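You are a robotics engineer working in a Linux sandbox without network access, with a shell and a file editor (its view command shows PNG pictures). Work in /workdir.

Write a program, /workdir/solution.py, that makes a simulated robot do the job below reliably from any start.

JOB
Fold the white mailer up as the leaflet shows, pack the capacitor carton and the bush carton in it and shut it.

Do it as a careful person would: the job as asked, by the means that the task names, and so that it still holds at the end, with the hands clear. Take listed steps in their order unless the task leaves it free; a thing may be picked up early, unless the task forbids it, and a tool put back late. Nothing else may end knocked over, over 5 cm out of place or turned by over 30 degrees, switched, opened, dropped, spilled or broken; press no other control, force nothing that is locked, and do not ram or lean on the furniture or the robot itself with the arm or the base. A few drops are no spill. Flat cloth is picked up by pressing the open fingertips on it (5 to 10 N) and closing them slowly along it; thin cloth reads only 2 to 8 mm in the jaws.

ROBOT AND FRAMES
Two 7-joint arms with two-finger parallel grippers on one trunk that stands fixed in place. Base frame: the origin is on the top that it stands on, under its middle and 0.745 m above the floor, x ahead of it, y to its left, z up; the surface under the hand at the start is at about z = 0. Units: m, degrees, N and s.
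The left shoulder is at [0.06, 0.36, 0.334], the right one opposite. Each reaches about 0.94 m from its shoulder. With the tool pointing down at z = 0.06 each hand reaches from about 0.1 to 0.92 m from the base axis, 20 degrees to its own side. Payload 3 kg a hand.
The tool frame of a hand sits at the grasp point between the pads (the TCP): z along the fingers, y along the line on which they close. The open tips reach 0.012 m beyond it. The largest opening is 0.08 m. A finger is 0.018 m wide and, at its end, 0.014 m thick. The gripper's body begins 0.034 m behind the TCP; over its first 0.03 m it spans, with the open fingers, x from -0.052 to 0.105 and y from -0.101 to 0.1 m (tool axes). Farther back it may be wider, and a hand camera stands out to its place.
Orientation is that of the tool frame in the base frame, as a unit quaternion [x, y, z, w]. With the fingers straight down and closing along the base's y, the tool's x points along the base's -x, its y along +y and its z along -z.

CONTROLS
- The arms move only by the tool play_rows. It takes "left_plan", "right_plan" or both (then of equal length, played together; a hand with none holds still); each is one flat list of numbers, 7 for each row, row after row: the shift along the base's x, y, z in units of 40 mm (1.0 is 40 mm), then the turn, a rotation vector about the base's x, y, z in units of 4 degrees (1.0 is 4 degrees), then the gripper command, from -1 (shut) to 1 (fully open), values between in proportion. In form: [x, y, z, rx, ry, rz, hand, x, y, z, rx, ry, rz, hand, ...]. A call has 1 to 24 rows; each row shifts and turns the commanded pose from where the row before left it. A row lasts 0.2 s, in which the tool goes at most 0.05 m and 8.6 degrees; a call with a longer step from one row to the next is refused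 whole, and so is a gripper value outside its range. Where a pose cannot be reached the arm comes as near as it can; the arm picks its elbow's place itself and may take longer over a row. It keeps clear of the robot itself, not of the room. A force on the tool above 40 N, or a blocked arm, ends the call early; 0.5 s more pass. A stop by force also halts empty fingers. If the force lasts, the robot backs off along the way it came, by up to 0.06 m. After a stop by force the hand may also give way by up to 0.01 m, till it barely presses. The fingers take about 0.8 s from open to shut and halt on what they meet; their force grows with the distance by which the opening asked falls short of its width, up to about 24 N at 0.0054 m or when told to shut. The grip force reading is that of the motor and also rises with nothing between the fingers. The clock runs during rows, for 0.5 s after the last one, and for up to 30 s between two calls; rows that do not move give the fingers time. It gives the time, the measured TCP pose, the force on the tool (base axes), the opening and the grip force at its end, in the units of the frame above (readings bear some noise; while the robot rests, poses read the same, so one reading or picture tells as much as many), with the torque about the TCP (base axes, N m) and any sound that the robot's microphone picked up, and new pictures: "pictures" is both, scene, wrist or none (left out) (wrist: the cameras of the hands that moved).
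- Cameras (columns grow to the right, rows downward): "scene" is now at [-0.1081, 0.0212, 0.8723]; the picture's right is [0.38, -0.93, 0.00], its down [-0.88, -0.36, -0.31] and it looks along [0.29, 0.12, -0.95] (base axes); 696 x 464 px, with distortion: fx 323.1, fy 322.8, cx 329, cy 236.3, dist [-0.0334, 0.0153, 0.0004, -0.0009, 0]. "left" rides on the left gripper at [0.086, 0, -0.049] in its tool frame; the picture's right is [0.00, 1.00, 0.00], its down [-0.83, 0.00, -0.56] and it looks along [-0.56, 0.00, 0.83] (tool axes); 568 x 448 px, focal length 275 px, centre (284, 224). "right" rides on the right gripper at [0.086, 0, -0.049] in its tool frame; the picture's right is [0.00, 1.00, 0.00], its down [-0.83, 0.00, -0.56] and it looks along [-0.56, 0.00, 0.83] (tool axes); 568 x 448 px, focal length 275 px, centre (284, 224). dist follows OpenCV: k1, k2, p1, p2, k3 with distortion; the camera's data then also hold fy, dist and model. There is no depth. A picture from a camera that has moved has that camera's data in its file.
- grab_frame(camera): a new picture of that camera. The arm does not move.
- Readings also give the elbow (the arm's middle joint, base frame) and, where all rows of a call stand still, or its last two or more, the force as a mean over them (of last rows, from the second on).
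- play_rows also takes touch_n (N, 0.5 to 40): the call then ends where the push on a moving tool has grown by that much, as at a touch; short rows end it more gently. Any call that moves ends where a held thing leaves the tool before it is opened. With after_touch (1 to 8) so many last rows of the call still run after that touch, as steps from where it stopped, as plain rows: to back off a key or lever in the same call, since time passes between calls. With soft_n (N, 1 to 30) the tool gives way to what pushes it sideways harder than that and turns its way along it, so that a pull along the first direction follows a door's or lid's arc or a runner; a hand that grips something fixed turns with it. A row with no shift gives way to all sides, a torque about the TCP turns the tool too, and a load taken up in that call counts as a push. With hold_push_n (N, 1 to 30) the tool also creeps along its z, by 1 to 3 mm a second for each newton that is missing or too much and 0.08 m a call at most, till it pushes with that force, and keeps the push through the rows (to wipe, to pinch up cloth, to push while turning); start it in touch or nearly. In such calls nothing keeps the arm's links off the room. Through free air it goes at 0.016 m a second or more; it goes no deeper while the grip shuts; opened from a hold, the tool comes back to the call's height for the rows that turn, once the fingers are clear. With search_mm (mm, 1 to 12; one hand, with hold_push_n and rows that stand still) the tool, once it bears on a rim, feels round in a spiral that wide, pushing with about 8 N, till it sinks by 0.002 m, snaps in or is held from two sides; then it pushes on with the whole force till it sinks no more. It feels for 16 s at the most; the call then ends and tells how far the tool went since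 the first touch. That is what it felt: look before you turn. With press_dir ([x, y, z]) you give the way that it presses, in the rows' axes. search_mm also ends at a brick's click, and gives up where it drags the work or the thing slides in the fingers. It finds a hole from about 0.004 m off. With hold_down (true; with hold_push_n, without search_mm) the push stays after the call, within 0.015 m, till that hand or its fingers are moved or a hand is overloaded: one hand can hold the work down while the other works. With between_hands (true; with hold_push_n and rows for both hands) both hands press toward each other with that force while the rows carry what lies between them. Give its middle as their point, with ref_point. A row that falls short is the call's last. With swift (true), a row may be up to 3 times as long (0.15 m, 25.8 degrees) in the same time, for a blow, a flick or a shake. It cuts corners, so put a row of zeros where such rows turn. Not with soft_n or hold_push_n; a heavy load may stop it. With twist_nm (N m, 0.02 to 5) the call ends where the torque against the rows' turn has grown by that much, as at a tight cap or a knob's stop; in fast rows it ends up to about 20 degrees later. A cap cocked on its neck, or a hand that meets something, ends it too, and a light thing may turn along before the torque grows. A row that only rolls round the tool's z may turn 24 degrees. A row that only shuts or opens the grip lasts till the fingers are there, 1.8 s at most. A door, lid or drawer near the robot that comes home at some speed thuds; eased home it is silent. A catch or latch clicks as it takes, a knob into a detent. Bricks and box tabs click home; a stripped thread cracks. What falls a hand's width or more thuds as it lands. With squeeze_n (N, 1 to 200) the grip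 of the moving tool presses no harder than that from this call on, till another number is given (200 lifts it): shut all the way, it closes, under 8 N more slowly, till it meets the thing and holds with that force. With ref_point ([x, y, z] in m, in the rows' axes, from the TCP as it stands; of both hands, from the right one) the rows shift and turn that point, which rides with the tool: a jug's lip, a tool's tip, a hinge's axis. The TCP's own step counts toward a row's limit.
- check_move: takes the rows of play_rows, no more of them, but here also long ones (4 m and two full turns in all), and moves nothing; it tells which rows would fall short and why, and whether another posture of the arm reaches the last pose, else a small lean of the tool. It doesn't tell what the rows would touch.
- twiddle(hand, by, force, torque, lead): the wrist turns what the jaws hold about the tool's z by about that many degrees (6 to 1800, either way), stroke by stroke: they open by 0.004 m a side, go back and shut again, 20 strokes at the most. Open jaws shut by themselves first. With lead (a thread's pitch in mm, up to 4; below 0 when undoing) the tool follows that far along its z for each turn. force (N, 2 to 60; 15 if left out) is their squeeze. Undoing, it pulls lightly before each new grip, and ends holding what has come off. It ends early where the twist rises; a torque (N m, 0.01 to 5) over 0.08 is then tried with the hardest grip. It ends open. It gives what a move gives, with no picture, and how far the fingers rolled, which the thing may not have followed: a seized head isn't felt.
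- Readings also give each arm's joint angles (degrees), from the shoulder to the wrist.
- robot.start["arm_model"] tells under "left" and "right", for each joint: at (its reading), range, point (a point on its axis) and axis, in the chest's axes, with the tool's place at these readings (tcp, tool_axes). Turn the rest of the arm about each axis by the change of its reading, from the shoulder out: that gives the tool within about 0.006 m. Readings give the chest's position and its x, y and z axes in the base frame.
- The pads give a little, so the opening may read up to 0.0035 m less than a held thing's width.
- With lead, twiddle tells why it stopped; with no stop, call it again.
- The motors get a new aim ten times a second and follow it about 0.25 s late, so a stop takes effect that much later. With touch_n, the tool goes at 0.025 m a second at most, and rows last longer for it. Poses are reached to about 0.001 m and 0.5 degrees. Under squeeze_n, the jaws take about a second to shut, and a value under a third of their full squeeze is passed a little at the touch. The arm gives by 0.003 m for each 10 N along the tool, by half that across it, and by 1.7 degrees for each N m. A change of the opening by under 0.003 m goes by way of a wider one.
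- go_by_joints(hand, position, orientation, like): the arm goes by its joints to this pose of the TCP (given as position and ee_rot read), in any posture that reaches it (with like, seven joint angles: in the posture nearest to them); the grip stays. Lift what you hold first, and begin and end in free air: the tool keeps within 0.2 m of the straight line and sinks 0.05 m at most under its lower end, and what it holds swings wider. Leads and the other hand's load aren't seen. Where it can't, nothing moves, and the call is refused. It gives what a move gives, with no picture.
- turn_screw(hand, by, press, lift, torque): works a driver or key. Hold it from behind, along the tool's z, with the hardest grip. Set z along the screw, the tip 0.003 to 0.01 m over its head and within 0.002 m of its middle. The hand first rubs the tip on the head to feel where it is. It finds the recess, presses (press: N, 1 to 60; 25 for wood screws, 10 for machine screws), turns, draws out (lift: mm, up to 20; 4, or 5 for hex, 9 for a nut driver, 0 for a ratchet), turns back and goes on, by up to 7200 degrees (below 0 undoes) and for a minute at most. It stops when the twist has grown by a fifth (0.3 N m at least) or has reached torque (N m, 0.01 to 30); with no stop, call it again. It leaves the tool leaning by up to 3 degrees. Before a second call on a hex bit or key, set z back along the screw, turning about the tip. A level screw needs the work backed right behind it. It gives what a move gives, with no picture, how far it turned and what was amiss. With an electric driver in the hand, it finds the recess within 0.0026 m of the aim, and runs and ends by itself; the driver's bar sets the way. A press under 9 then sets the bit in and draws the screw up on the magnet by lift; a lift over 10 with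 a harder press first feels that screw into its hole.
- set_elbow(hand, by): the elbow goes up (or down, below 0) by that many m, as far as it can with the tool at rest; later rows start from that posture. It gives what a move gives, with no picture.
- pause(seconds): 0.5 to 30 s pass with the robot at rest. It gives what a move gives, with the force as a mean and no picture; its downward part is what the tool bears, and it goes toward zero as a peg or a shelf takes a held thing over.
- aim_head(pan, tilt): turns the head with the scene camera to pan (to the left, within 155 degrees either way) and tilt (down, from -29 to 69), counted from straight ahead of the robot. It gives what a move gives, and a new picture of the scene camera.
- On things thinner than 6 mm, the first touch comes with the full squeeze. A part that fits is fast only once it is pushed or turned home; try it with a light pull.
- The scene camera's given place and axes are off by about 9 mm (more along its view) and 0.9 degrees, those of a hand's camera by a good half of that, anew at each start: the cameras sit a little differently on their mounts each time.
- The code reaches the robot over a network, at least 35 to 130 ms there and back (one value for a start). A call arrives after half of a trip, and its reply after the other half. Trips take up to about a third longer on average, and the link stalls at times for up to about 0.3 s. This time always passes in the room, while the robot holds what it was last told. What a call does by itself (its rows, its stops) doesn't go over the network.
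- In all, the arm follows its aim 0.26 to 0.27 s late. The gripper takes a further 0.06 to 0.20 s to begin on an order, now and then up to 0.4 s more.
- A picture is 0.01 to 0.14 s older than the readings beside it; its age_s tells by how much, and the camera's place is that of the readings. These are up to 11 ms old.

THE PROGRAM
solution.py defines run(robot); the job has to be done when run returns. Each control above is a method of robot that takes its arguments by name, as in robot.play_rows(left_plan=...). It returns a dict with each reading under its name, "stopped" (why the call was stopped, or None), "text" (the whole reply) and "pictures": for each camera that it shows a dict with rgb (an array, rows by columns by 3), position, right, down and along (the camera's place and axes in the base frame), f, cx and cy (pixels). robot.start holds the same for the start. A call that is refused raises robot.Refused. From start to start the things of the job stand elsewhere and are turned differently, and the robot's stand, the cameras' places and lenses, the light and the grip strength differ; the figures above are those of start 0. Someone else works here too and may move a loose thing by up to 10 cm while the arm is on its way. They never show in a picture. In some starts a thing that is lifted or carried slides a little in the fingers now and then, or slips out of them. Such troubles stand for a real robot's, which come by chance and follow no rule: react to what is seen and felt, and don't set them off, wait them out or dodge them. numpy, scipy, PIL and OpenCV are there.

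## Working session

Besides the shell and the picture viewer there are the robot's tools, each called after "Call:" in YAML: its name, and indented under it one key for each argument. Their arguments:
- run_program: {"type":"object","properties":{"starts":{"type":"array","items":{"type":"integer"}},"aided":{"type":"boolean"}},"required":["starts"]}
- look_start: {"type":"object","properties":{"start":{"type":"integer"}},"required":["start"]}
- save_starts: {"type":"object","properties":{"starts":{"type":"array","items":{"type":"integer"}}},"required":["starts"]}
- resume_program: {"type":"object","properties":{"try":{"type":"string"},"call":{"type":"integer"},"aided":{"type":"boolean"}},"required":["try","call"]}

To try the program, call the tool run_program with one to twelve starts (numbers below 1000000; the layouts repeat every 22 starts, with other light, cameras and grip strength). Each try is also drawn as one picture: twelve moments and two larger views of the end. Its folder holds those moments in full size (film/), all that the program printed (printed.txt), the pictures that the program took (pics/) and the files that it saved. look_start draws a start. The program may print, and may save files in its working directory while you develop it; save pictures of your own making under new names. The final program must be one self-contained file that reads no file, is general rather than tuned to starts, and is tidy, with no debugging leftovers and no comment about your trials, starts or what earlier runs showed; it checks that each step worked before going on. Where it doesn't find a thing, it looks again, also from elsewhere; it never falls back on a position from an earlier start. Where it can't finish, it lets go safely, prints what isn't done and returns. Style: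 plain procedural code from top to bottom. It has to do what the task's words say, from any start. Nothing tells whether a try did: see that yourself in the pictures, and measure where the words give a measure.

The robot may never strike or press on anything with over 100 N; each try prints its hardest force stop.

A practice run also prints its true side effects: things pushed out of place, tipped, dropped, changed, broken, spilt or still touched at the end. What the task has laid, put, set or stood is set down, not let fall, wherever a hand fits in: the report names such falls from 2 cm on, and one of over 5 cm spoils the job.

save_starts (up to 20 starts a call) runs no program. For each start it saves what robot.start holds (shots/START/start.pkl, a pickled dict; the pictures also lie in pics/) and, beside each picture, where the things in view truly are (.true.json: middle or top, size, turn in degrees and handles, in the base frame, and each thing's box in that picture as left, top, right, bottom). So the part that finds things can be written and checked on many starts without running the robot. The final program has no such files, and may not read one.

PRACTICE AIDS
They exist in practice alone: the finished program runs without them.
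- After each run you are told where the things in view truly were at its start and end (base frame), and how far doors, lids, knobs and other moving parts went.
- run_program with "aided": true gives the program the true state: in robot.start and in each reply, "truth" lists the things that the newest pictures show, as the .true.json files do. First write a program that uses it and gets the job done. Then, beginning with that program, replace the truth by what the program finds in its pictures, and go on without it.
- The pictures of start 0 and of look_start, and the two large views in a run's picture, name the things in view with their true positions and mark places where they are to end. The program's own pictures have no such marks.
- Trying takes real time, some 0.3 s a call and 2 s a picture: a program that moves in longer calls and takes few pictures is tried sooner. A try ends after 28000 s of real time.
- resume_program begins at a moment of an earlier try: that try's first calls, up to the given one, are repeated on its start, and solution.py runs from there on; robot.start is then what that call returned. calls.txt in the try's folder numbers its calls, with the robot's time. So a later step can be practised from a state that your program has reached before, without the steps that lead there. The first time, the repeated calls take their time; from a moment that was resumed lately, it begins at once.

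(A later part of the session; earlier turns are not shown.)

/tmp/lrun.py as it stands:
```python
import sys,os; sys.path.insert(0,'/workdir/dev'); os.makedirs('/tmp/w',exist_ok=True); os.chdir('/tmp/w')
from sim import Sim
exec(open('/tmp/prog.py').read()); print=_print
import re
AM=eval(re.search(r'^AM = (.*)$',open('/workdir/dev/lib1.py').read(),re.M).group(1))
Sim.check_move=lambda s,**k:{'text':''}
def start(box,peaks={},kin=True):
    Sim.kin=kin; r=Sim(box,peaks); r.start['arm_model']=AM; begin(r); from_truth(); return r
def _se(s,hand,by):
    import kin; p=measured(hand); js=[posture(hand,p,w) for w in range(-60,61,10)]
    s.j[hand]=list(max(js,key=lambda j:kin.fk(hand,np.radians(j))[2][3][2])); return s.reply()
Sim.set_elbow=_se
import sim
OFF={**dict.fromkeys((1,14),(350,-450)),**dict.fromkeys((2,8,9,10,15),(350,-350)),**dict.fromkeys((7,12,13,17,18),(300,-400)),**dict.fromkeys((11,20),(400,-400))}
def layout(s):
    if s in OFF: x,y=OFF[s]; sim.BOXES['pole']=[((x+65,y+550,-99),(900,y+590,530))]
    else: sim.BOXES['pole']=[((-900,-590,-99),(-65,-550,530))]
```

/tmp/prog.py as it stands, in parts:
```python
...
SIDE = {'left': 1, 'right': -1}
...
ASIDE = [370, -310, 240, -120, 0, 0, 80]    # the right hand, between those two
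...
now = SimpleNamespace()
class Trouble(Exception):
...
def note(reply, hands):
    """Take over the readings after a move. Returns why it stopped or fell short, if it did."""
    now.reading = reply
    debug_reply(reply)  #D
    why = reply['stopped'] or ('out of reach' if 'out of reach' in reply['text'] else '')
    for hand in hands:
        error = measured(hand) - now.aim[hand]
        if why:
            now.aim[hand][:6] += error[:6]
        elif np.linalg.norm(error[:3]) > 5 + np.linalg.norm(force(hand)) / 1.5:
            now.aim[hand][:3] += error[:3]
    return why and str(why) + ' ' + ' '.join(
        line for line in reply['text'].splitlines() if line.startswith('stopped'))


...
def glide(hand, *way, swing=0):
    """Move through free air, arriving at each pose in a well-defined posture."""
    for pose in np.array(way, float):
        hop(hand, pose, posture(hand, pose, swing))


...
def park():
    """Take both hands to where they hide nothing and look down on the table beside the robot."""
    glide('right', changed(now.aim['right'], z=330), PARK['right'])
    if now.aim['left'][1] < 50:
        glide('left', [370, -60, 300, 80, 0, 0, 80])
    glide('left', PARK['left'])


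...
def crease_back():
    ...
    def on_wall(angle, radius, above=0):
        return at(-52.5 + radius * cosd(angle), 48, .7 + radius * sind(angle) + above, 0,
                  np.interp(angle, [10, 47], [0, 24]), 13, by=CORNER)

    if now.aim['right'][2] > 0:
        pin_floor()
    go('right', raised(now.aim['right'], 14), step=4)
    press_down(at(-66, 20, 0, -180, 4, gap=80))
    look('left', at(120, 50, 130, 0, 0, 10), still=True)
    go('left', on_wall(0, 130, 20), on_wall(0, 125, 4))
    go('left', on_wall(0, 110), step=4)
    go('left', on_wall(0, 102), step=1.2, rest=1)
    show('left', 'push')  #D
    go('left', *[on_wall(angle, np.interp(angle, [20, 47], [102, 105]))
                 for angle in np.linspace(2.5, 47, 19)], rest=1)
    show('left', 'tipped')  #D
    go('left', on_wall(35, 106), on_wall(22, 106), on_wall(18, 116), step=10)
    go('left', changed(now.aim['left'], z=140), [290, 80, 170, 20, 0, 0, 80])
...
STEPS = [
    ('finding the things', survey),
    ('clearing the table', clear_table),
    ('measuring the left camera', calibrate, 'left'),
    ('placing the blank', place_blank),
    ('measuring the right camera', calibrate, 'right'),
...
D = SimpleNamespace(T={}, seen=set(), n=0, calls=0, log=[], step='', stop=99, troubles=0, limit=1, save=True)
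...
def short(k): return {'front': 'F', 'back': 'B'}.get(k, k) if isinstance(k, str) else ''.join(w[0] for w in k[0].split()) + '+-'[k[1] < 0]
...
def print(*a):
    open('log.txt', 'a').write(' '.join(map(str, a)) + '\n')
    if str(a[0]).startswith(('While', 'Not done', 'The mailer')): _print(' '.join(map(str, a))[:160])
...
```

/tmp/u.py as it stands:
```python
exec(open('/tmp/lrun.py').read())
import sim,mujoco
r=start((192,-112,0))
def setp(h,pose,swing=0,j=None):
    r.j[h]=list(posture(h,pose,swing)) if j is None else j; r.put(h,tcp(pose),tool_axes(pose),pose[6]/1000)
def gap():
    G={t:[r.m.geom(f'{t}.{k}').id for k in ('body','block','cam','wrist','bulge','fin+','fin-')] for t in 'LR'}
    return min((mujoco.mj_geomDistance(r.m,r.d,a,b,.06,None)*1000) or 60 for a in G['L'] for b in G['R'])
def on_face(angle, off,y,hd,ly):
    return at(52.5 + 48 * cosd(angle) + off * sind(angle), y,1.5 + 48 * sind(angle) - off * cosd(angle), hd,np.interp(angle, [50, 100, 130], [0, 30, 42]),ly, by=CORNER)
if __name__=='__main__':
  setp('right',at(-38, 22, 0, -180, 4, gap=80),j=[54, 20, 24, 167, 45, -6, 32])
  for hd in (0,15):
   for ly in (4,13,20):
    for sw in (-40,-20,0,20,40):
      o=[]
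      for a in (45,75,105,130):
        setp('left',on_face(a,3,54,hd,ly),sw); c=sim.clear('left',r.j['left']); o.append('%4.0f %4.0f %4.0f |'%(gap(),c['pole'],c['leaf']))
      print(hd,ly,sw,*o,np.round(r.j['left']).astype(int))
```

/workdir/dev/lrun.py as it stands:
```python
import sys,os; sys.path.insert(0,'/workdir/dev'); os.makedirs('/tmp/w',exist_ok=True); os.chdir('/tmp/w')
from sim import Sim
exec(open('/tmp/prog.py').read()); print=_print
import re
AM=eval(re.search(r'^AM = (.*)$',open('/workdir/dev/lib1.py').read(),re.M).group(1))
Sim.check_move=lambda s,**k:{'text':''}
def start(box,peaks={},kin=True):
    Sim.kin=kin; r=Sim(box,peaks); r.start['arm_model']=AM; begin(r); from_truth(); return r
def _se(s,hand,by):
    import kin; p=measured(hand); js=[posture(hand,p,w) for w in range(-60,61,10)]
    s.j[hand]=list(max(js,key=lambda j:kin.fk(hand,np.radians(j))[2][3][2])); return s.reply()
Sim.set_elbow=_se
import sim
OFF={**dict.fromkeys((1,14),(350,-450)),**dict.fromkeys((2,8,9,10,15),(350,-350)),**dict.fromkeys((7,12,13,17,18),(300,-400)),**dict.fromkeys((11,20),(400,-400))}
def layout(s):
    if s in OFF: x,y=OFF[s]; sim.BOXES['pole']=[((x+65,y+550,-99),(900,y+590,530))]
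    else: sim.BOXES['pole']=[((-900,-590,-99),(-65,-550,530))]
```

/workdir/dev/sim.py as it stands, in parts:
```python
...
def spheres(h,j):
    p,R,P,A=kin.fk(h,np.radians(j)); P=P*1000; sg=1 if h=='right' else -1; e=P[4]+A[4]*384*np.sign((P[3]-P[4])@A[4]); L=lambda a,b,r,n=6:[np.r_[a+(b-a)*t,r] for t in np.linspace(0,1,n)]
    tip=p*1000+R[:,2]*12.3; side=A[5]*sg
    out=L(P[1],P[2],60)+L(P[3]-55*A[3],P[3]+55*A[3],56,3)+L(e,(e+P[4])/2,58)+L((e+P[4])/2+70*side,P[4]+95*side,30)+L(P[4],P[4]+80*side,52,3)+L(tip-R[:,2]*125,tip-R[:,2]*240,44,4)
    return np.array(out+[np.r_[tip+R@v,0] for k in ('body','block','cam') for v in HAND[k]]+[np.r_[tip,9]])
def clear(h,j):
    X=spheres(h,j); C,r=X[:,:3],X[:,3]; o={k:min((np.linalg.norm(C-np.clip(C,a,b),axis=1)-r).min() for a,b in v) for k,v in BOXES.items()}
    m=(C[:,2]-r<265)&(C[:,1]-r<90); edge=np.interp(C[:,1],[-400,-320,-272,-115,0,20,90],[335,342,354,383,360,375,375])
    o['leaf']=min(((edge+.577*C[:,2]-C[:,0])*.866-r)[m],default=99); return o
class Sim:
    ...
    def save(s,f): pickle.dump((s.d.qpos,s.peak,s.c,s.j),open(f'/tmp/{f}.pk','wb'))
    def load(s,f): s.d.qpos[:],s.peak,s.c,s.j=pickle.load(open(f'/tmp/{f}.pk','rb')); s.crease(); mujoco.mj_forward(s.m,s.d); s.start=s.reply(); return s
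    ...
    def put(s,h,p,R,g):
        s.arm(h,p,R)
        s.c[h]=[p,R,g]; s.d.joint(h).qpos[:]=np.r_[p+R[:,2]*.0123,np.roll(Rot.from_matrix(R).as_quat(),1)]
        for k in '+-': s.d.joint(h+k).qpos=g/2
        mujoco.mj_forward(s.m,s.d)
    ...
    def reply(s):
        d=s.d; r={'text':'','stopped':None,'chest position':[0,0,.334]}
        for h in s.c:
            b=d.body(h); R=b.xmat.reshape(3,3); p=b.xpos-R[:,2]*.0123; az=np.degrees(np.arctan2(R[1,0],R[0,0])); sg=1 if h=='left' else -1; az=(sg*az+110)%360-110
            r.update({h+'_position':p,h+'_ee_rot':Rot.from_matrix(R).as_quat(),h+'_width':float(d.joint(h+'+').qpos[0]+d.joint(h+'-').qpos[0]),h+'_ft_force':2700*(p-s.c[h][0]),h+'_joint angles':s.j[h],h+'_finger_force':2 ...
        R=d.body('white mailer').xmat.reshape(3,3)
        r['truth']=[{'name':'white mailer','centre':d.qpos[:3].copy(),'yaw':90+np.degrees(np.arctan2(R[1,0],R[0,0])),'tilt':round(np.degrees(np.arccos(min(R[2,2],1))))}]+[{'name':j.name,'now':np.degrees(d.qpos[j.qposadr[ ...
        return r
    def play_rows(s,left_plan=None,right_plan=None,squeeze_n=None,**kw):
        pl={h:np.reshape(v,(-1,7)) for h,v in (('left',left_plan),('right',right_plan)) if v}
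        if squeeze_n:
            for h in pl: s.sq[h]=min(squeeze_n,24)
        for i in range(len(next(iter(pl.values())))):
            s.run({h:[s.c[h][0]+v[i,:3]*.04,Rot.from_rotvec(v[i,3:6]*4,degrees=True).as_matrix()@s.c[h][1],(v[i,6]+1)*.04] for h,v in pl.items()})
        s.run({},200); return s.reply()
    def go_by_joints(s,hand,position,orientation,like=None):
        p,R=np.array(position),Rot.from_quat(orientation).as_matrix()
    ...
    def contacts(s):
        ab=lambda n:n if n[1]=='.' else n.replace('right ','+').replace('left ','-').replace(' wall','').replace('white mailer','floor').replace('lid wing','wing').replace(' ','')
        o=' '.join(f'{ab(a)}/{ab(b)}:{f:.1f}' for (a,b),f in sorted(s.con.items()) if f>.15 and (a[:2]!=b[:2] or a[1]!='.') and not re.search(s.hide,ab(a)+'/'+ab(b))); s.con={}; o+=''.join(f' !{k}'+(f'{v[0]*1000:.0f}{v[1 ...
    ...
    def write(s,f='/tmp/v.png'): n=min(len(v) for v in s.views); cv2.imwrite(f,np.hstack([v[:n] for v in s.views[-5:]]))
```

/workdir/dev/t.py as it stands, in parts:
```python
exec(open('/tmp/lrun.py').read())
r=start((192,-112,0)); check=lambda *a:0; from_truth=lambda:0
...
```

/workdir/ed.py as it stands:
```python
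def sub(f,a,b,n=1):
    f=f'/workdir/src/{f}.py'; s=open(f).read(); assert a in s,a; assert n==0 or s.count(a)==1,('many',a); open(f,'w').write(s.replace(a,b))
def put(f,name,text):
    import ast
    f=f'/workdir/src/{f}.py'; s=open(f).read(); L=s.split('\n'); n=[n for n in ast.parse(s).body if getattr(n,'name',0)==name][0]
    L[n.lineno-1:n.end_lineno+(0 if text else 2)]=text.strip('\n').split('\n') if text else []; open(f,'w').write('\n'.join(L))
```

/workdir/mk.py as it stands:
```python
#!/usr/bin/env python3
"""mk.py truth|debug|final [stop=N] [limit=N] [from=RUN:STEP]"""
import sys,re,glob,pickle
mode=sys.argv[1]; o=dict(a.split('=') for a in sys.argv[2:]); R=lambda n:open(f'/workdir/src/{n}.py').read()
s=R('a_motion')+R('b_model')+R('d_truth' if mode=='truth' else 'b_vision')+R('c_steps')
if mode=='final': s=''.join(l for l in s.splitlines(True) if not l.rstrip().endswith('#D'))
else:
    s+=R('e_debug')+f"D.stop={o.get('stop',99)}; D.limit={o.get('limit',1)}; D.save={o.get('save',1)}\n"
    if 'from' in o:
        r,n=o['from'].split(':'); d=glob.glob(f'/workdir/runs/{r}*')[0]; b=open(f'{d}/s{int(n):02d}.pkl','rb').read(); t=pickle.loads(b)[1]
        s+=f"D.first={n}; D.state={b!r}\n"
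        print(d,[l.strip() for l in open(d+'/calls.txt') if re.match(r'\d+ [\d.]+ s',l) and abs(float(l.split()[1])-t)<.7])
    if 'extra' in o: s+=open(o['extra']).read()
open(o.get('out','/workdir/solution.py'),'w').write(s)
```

```bash
cd /workdir; python3 - <<'E'
from ed import *
sub('c_steps',"on_wall(0, 130, 20), on_wall(0, 125, 4))","on_wall(0, 138, 30), on_wall(0, 138, 4))")
sub('a_motion',"""    for hand in hands:
        error = measured""","""    for hand in SIDE if reply['stopped'] else hands:
        error = measured""")
f='/workdir/dev/sim.py'; s=open(f).read()
s=s.replace("""        for i in range(len(next(iter(pl.values())))):
""","""        for i in range(len(next(iter(pl.values())))):
            if 'hold_push_n' in kw and not s.kin:
                h=next(iter(pl)); u=np.array(kw['press_dir']); pl[h][i,:3]+=u*(kw['hold_push_n']+s.reply()[h+'_ft_force']@u)*.0003/.04
""")
open(f,'w').write(s)
E
cat > /tmp/f.py <<'E'
exec(open('/tmp/lrun.py').read())
import pickle
a,b=int(sys.argv[1]),int(sys.argv[2])
r=start((192,-112,0),kin=False)
if a==5: park(); glide('right',ASIDE); r.contacts()
else: r.load(f'L{a}'); now.__dict__.update(pickle.load(open(f'/tmp/N{a}.pk','rb'))); now.reading=r.reply()
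def check(c,t):
    if not c: print('   CHECK FAILS:',t)
for n in range(a,b):
    t,f,*x=STEPS[n]
    if f is pack: continue
    print(n,t); f(*x); print('      ',r.contacts(),{short(k):round(v) for k,v in now.fold.items() if abs(v)>2})
    r.save(f'L{n+1}'); pickle.dump({k:v for k,v in now.__dict__.items() if k not in('robot','reading')},open(f'/tmp/N{n+1}.pk','wb'))
E
./mk.py truth out=/tmp/prog.py; time python3 /tmp/f.py 5 11 2>&1 | sed -E 's/ !~.:[0-9]+//g; s/ !(.leaf|.pole|.shirt|.j4|.post):-?[0-9]+//g; s/ J [-0-9,]+//' | cut -c1-260
```

```text
5 raising the front wall
  press r -38,22,3 F -0,0,21 w80  @192,-112,0 t0 
  push l 119,41,3 F 15,0,0 w-0  @192,-112,0 t0  !gap-3L.bulgeR.wrist
  lifted l 83,41,57 F 9,1,16 w-0 F=69 @192,-112,0 t0  !gap-9L.bulgeR.wrist
  up l 68,66,48 F 3,0,-0 w-0 F=83 @192,-112,0 t0  !gap-9L.bulgeR.wrist
  elbow l 68,66,48 F 3,0,-0 w-0  @192,-112,0 t0 
  over l 32,66,37 F 2,-0,2 w-0 F=127 @192,-112,0 t0 L.cam/table:0.3 !gap18L.bulgeR.wrist
       L.cam/table:0.2 !gap0L.bulgeR.wrist {'F': 72}
6 creasing the back wall
  press r -66,20,3 F -0,0,21 w80 F=72 @192,-112,0 t0 R.tip+/back:5.3 R.tip-/back:5.3
  push l 63,34,4 F 11,-0,1 w-0 F=106 fe+=3 @192,-112,0 t0 L.body/front:2.3 L.body/+frontear:1.1 R.tip+/back:5.3 R.tip-/back:5.3 !gap4L.bulgeR.wrist
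  tipped l 29,34,76 F 1,-0,-2 w-0 F=37 B=47 fe+=1 @174,-112,0 t47 L.block/front:1.3 L.body/front:1.5 L.body/+frontear:0.9 R.tip+/back:5.3 R.tip-/back:5.4 !gap-2L.bulgeR.wrist
       L.block/front:1.2 L.body/front:0.7 L.body/+frontear:0.5 R.tip+/back:5.4 R.tip-/back:5.4 foot/tuckflap:2.5 !gap-1L.bulgeR.wrist {'F': 67, 'B': 18}
7 raising the back wall
  press r 28,-124,3 F 0,-0,21 w80 F=67 B=18 @293,-107,-0 t0 
  wing l -49,106,118 F -2,-1,1 w0 B=91 @293,-107,-0 t0 L.tip+/lid:0.6
   CHECK FAILS: the left hand did not get hold of the card
  over l 30,107,85 F 1,1,4 w-0 B=132 lid=3 @228,-110,-6 t0 L.block/tuckflap:9.6 -backear/floor:5.9 +backear/floor:5.9
       L.block/tuckflap:6.5 -backear/floor:5.2 +backear/floor:5.2 {'F': 66, 'B': 72}
8 folding the left ears
  held r 54,-66,26 F 1,0,1 w3 F=86 B=66 lid=0 @248,-80,-0 t0 R.fin-/front:2.5
  front ear l 32,110,27 F -1,0,-0 w80 fe+=159 @248,-80,-0 t0 L.fin+/+frontear:2.7 L.tip+/+frontear:1.5 !gap25L.bodyR.block
  back ear 1 l -19,71,30 F -1,2,0 w36 B=79 fe+=88 be+=86 @249,-80,-0 t0 L.fin+/+frontear:1.9 L.tip+/+frontear:1.3 L.tip-/+backear:1.7 !gap10L.bodyR.block
  back ear 2 l -39,103,31 F 1,1,0 w80 B=59 be+=145 @248,-80,0 t0 L.tip+/+backear:1.3 L.tip-/+backear:1.5 !gap12L.bodyR.block
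       L.tip+/+backear:1.2 !gap25L.bodyR.block {'F': 86, 'B': 59, 'fe+': 88, 'be+': 83}
9 raising the left wall
  held r 54,-63,26 F 0,-3,4 w3 B=63 be+=83 @248,-77,0 t0 
  edge l 15,174,4 F -0,2,2 w80  @248,-77,0 t0 L.tip-/table:4.5
  arc l 15,157,53 F -0,-0,0 w80  @248,-77,0 t0 L.tip-/table:1.9
  curl l 27,155,51 F -0,0,-0 w-0  @248,-77,0 t0 
   CHECK FAILS: the left hand did not get hold of the card
  pulled l 27,86,107 F -0,-0,0 w-0  @248,-77,0 t0  !gap6L.bodyR.wrist
   CHECK FAILS: the side wall does not stay up
        !gap18L.bodyR.block {'F': 86, 'B': 63, 'fe+': 88, 'be+': 83}
10 rolling the left wall in
  held r 54,-62,26 F 1,-3,4 w3  @248,-77,0 t0 
  rolled l -2,98,94 F 0,0,0 w44  @248,-77,0 t0 
  astride l -2,73,26 F -0,0,0 w36  @248,-77,0 t0  !gap11L.bodyR.body
  propped l -2,73,26 F 0,-0,0 w36 B=79 lid=2 be+=65 @110,-16,-1 t0 L.tip-/+backear:3.4 back/foot:0.2 post/tuckflap:0.4 !gap2L.bodyR.body
  near l -2,83,16 F 0,-0,0 w16  @110,-16,-1 t0 L.tip-/+backear:0.3 !gap2L.bodyR.body
  pinched l -2,85,16 F 0,-0,0 w-0 be+=67 @110,-16,-1 t0 L.fin-/+backear:1.1 L.tip-/+backear:0.3 back/foot:0.6 post/tuckflap:0.2 !gap12L.bodyR.body
   CHECK FAILS: the tabs did not catch
       L.fin-/+backear:0.4 L.tip-/+backear:1.4 back/foot:0.8 post/tuckflap:0.3 !gap14L.bodyR.body {'F': 86, 'B': 65, 'fe+': 88, 'be+': 68}
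real	0m41.541s
user	0m40.555s
sys	0m0.186s
```

```bash
cd /workdir; cat > /tmp/g.py <<'E'
__name__='x'; exec(open('/tmp/u.py').read()); import kin
def J(h,j): a,b,_,_=kin.fk(h,np.radians(j)); r.j[h]=j; r.put(h,a,b,0 if h=='left' else .08)
def sg():
    A,B=sim.spheres('left',r.j['left']),sim.spheres('right',r.j['right']); D=np.linalg.norm(A[:,None,:3]-B[None,:,:3],axis=2)-A[:,None,3]-B[None,:,3]; i,k=np.unravel_index(D.argmin(),D.shape); return round(D.min()),int(i),int(k)
if len(sys.argv)<2:
  for n,l,rr in (('blocked',[35,22,19,144,10,5,-138],[53,17,18,168,29,-3,42]),('push',[38,32,15,139,-8,0,-122],[53,17,18,168,29,-3,42]),('lifted',[20,25,36,142,-2,11,-126],[53,17,18,168,29,-3,42]),('push0',[42,31,14,141,-4,-2,-122],[55,17,22,169,35,-5,41]),('lift0',[23,24,35,145,1,8,-126],[55,17,22,169,35,-5,41]),('up',[5,30,48,142,15,25,-144],[55,17,22,169,35,-5,41]),('elbow',[24,23,32,140,35,30,-158],[55,17,22,169,35,-5,41]),('over',[21,31,32,135,34,44,-158],[55,17,22,169,35,-5,41]),('cre',[45,27,15,144,-3,-1,-119],[56,17,26,170,37,-7,44])):
    J('left',l); J('right',rr); print(n,round(gap()),sg(),[np.round(kin.fk(h,np.radians(r.j[h]))[2][4]*1000) for h in SIDE],round(sim.clear('left',l)['pole']))
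  print(sim.clear('left',[53,-28,0,154,0,53,-76]),sim.clear('left',[50,-29,1,148,1,60,-3])); X=sim.spheres('left',[53,-28,0,154,0,53,-76]); print(np.round(X[[21,26,27,29,30,33]]))
E
python3 /tmp/g.py; grep -B22 -A22 "arm was blocked" runs/114_start1/texts.txt | grep -E "left_(position|joint)|time"| cut -c1-160; tail -4 runs/114_start1/calls.txt; grep -o "arm near[^)]*" -r runs/*/texts.txt runs/*/printed.txt | sort | uniq -c
```

```text
blocked 2 (3, 23, 27) [array([276.,  60., 251.]), array([ 126., -148.,  226.])] 49
push 11 (10, 23, 26) [array([286.,  53., 199.]), array([ 126., -148.,  226.])] 25
lifted -2 (1, 23, 27) [array([273.,  42., 261.]), array([ 126., -148.,  226.])] 31
push0 8 (7, 23, 26) [array([264.,  50., 199.]), array([ 100., -148.,  227.])] 45
lift0 2 (4, 23, 27) [array([250.,  48., 255.]), array([ 100., -148.,  227.])] 45
up 29 (32, 23, 27) [array([289.,  54., 261.]), array([ 100., -148.,  227.])] -5
elbow 21 (24, 23, 27) [array([282.,  33., 273.]), array([ 100., -148.,  227.])] 38
over 32 (33, 50, 51) [array([311.,  30., 242.]), array([ 100., -148.,  227.])] -2
cre 6 (6, 23, 26) [array([237.,  46., 217.]), array([  79., -151.,  228.])] 74
{'pole': np.float64(13.064616201266688), 'shelf': np.float64(256.4745627703048), 'post': np.float64(106.0259419527693), 'shirt': np.float64(242.1710398492298), 'leaf': 99} {'pole': np.float64(5.886062767731112), 'shelf': np.float64(266.86970653635643), 'post': np.float64(118.91246226726074), 'shirt': np.float64(262.45309736456244), 'leaf': 99}
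[[231. 133. 493.  52.]
 [284.  63. 477.  44.]
 [283.  63. 515.  44.]
 [195. 108. 320.   0.]
 [220. 139. 319.   0.]
 [376.  13. 324.   0.]]
time_s: 119.7
left_position: [0.3401, -0.0436, 0.0632]
left_joint angles: [34.6, 21.9, 19.4, 144.2, 9.5, 4.8, -137.5]
95 116.5 s play_rows
96 117.5 s play_rows
97 118.8 s go_by_joints
98 119.7 s play_rows
      1 runs/078_start0/printed.txt:arm near the other arm
      1 runs/078_start0/texts.txt:arm near the other arm
      1 runs/114_start1/printed.txt:arm near the other arm
      1 runs/114_start1/texts.txt:arm near the other arm
```

View /workdir/runs/114_start7/film.png

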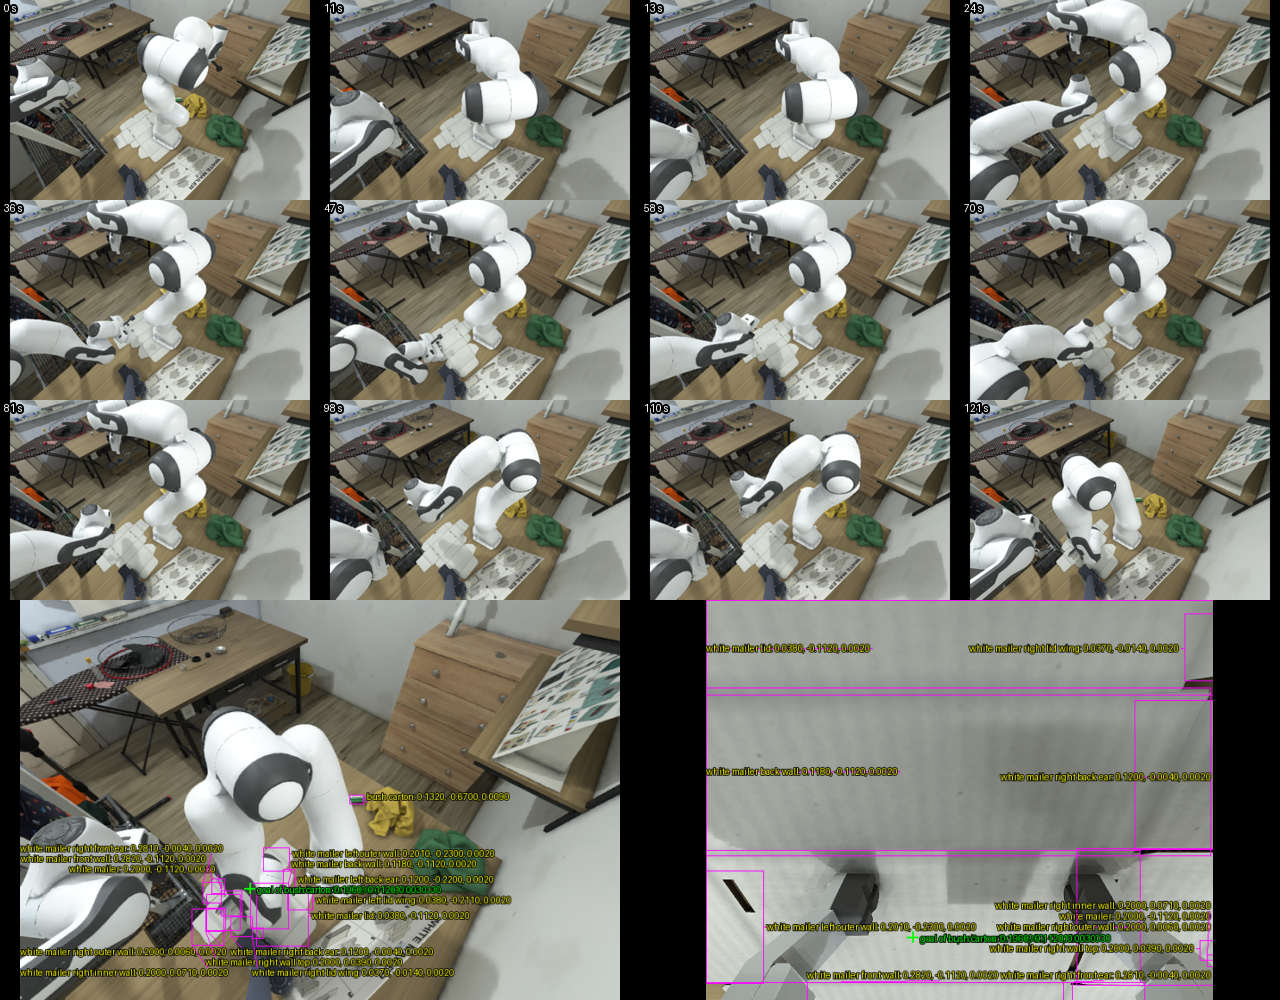

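```bash
cd /workdir; cat dev/vis.py | cut -c1-200 | head -30; cat > /tmp/v.py <<'E'
import sys,pickle,glob,cv2,numpy as np; sys.path.insert(0,'/workdir/dev')
def pr(p,X):
    d=np.array(X,float)/1000-p['position']; z=d@p['along']; x,y=d@p['right']/z,d@p['down']/z
    if p.get('dist') is not None: k=p['dist']; r=x*x+y*y; g=1+k[0]*r+k[1]*r*r; x,y=x*g,y*g
    return np.c_[x*p['f']+p['cx']-.5,y*p.get('fy',p['f'])+p['cy']-.5],z
P=[pickle.load(open('/workdir/shots/7/start.pkl','rb'))['pictures']['left'],pickle.load(open('/workdir/shots/18/start.pkl','rb'))['pictures']['scene']]
for n in (3,11,13):
    p=pickle.load(open(f'/workdir/runs/114_start7/v{n:03d}.pkl','rb'))['pic']; p['rgb']=cv2.imdecode(p['rgb'],1); P.append(p)
for n in (14,15,16):
    p=pickle.load(open(f'/workdir/runs/114_start7/v{n:03d}.pkl','rb'))['pic']; p['rgb']=cv2.imdecode(p['rgb'],1); P.append(p)
out=[]
for p in P:
    im=p['rgb'][:,:,::-1].copy(); n=0
    for x in(365,385):
        for y in(150,190):
            u,z=pr(p,[(x,y,h) for h in range(-500,531,50)])
            for a,b in zip(u,z):
                if b>.02 and 0<a[0]<im.shape[1] and 0<a[1]<448: cv2.circle(im,tuple(np.round(a).astype(int).tolist()),1,(0,0,255) if y==150 else (0,255,0),-1); n+=1
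    if n>8: out.append(im[:448,:568])
print(len(out)); out=(out+[out[0]*0]*4)[:4]; cv2.imwrite('/tmp/v.png',np.vstack([np.hstack(out[:2]),np.hstack(out[2:])]))
E
python3 /tmp/v.py
```

```text
import numpy as np, json, cv2
from PIL import Image
from scipy.spatial.transform import Rotation as Rot
def load(f):
    c=json.load(open(f.replace('.png','.json'))); c={k:(np.array(v) if isinstance(v,list) else v) for k,v in c.items()}
    c['rgb']=np.array(Image.open(f).convert('RGB')); return c
def project(c,P):
    d=P-c['position']; z=d@c['along']; x=d@c['right']/z; y=d@c['down']/z
    if 'dist' in c:
        k1,k2,p1,p2,k3=c['dist']; r=x*x+y*y; s=1+k1*r+k2*r*r+k3*r**3
        x,y=x*s+2*p1*x*y+p2*(r+2*x*x), y*s+p1*(r+2*y*y)+2*p2*x*y
    return np.stack([np.where(z>0,c['cx']+c['f']*x,-99), c['cy']+c.get('fy',c['f'])*y],-1)
def rect(c,o,ex,ey,xr,yr,res,grid=0.01,off=0.5):
    xs=np.arange(xr[0],xr[1],res); ys=np.arange(yr[1],yr[0],-res)
    P=np.asarray(o)+xs[None,:,None]*np.asarray(ex)+ys[:,None,None]*np.asarray(ey)
    uv=(project(c,P)-off).astype(np.float32)
    im=cv2.remap(c['rgb'],uv[...,0],uv[...,1],cv2.INTER_CUBIC)
    if grid:
        ov=im.copy()
        for k in range(int(np.ceil(xr[0]/grid)),int(xr[1]/grid)+1):
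            X=int(round((k*grid-xr[0])/res)); cv2.line(ov,(X,0),(X,len(ys)),(0,90,255),1)
            if k%2==0: cv2.putText(im,f'{k*grid*1000:.0f}',(X+1,12),0,0.4,(255,0,0)); cv2.putText(ov,f'{k*grid*1000:.0f}',(X+1,12),0,0.4,(255,0,0))
        for k in range(int(np.ceil(yr[0]/grid)),int(yr[1]/grid)+1):
            Y=int(round((yr[1]-k*grid)/res)); cv2.line(ov,(0,Y),(len(xs),Y),(0,90,255),1)
            if k%2==0: cv2.putText(im,f'{k*grid*1000:.0f}',(1,Y-1),0,0.4,(255,0,0)); cv2.putText(ov,f'{k*grid*1000:.0f}',(1,Y-1),0,0.4,(255,0,0))
        im=cv2.addWeighted(im,0.72,ov,0.28,0)
    return im
5
```

View /tmp/v.png

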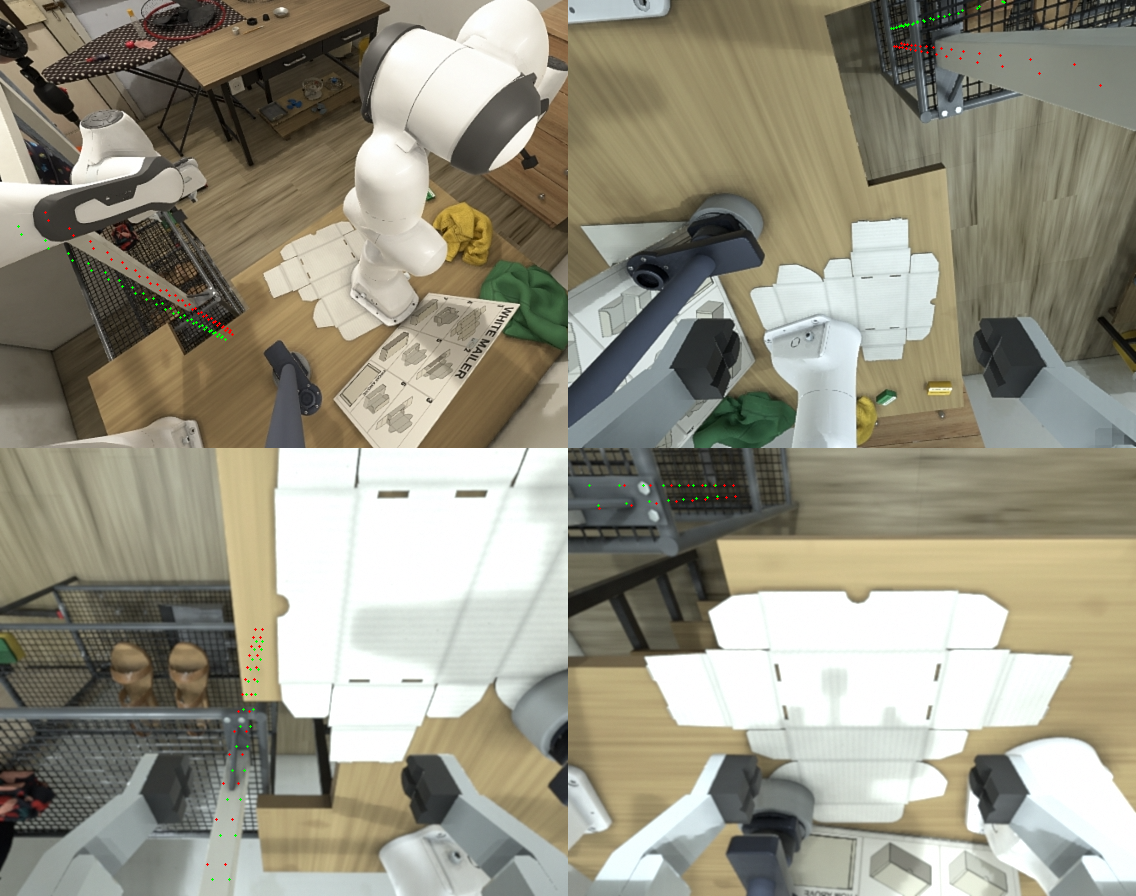

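```bash
cd /workdir; cat >> /tmp/v.py <<'E'
def ray(p,u,v,ax,val):
    d=np.array(p['along'])+(u+.5-p['cx'])/p['f']*np.array(p['right'])+(v+.5-p['cy'])/p['f']*np.array(p['down']); o=np.array(p['position'])*1000; return np.round(o+d*(val-o[ax])/d[ax])
for u in((567,122),(367,62),(567,25),(390,28)): print(ray(P[2],*u,0,365))
print([ray(P[4],*u,1,130) for u in((204,400),(240,400))])
out=[]
for s,(X,Y) in ((1,(350,-450)),(8,(350,-350)),(12,(300,-400)),(14,(350,-450))):
    p=pickle.load(open(f'/workdir/shots/{s}/start.pkl','rb'))['pictures']['scene']; im=p['rgb'][:,:,::-1].copy()
    for x in(65,85):
        for y in(530,570):
            for a in pr(p,[(X+x,Y+y,h) for h in range(30,531,50)])[0]: cv2.circle(im,tuple(np.round(a).astype(int).tolist()),1,(0,0,255) if y==530 else (0,255,0),-1)
    out.append(im[:400,:290])
cv2.imwrite('/tmp/v.png',np.hstack(out))
E
python3 /tmp/v.py
```

```text
5
[365. 139. 273.]
[365. 139. -58.]
[365. 173. 261.]
[365. 177.  49.]
[array([599., 130., 314.]), array([542., 130., 297.])]
```

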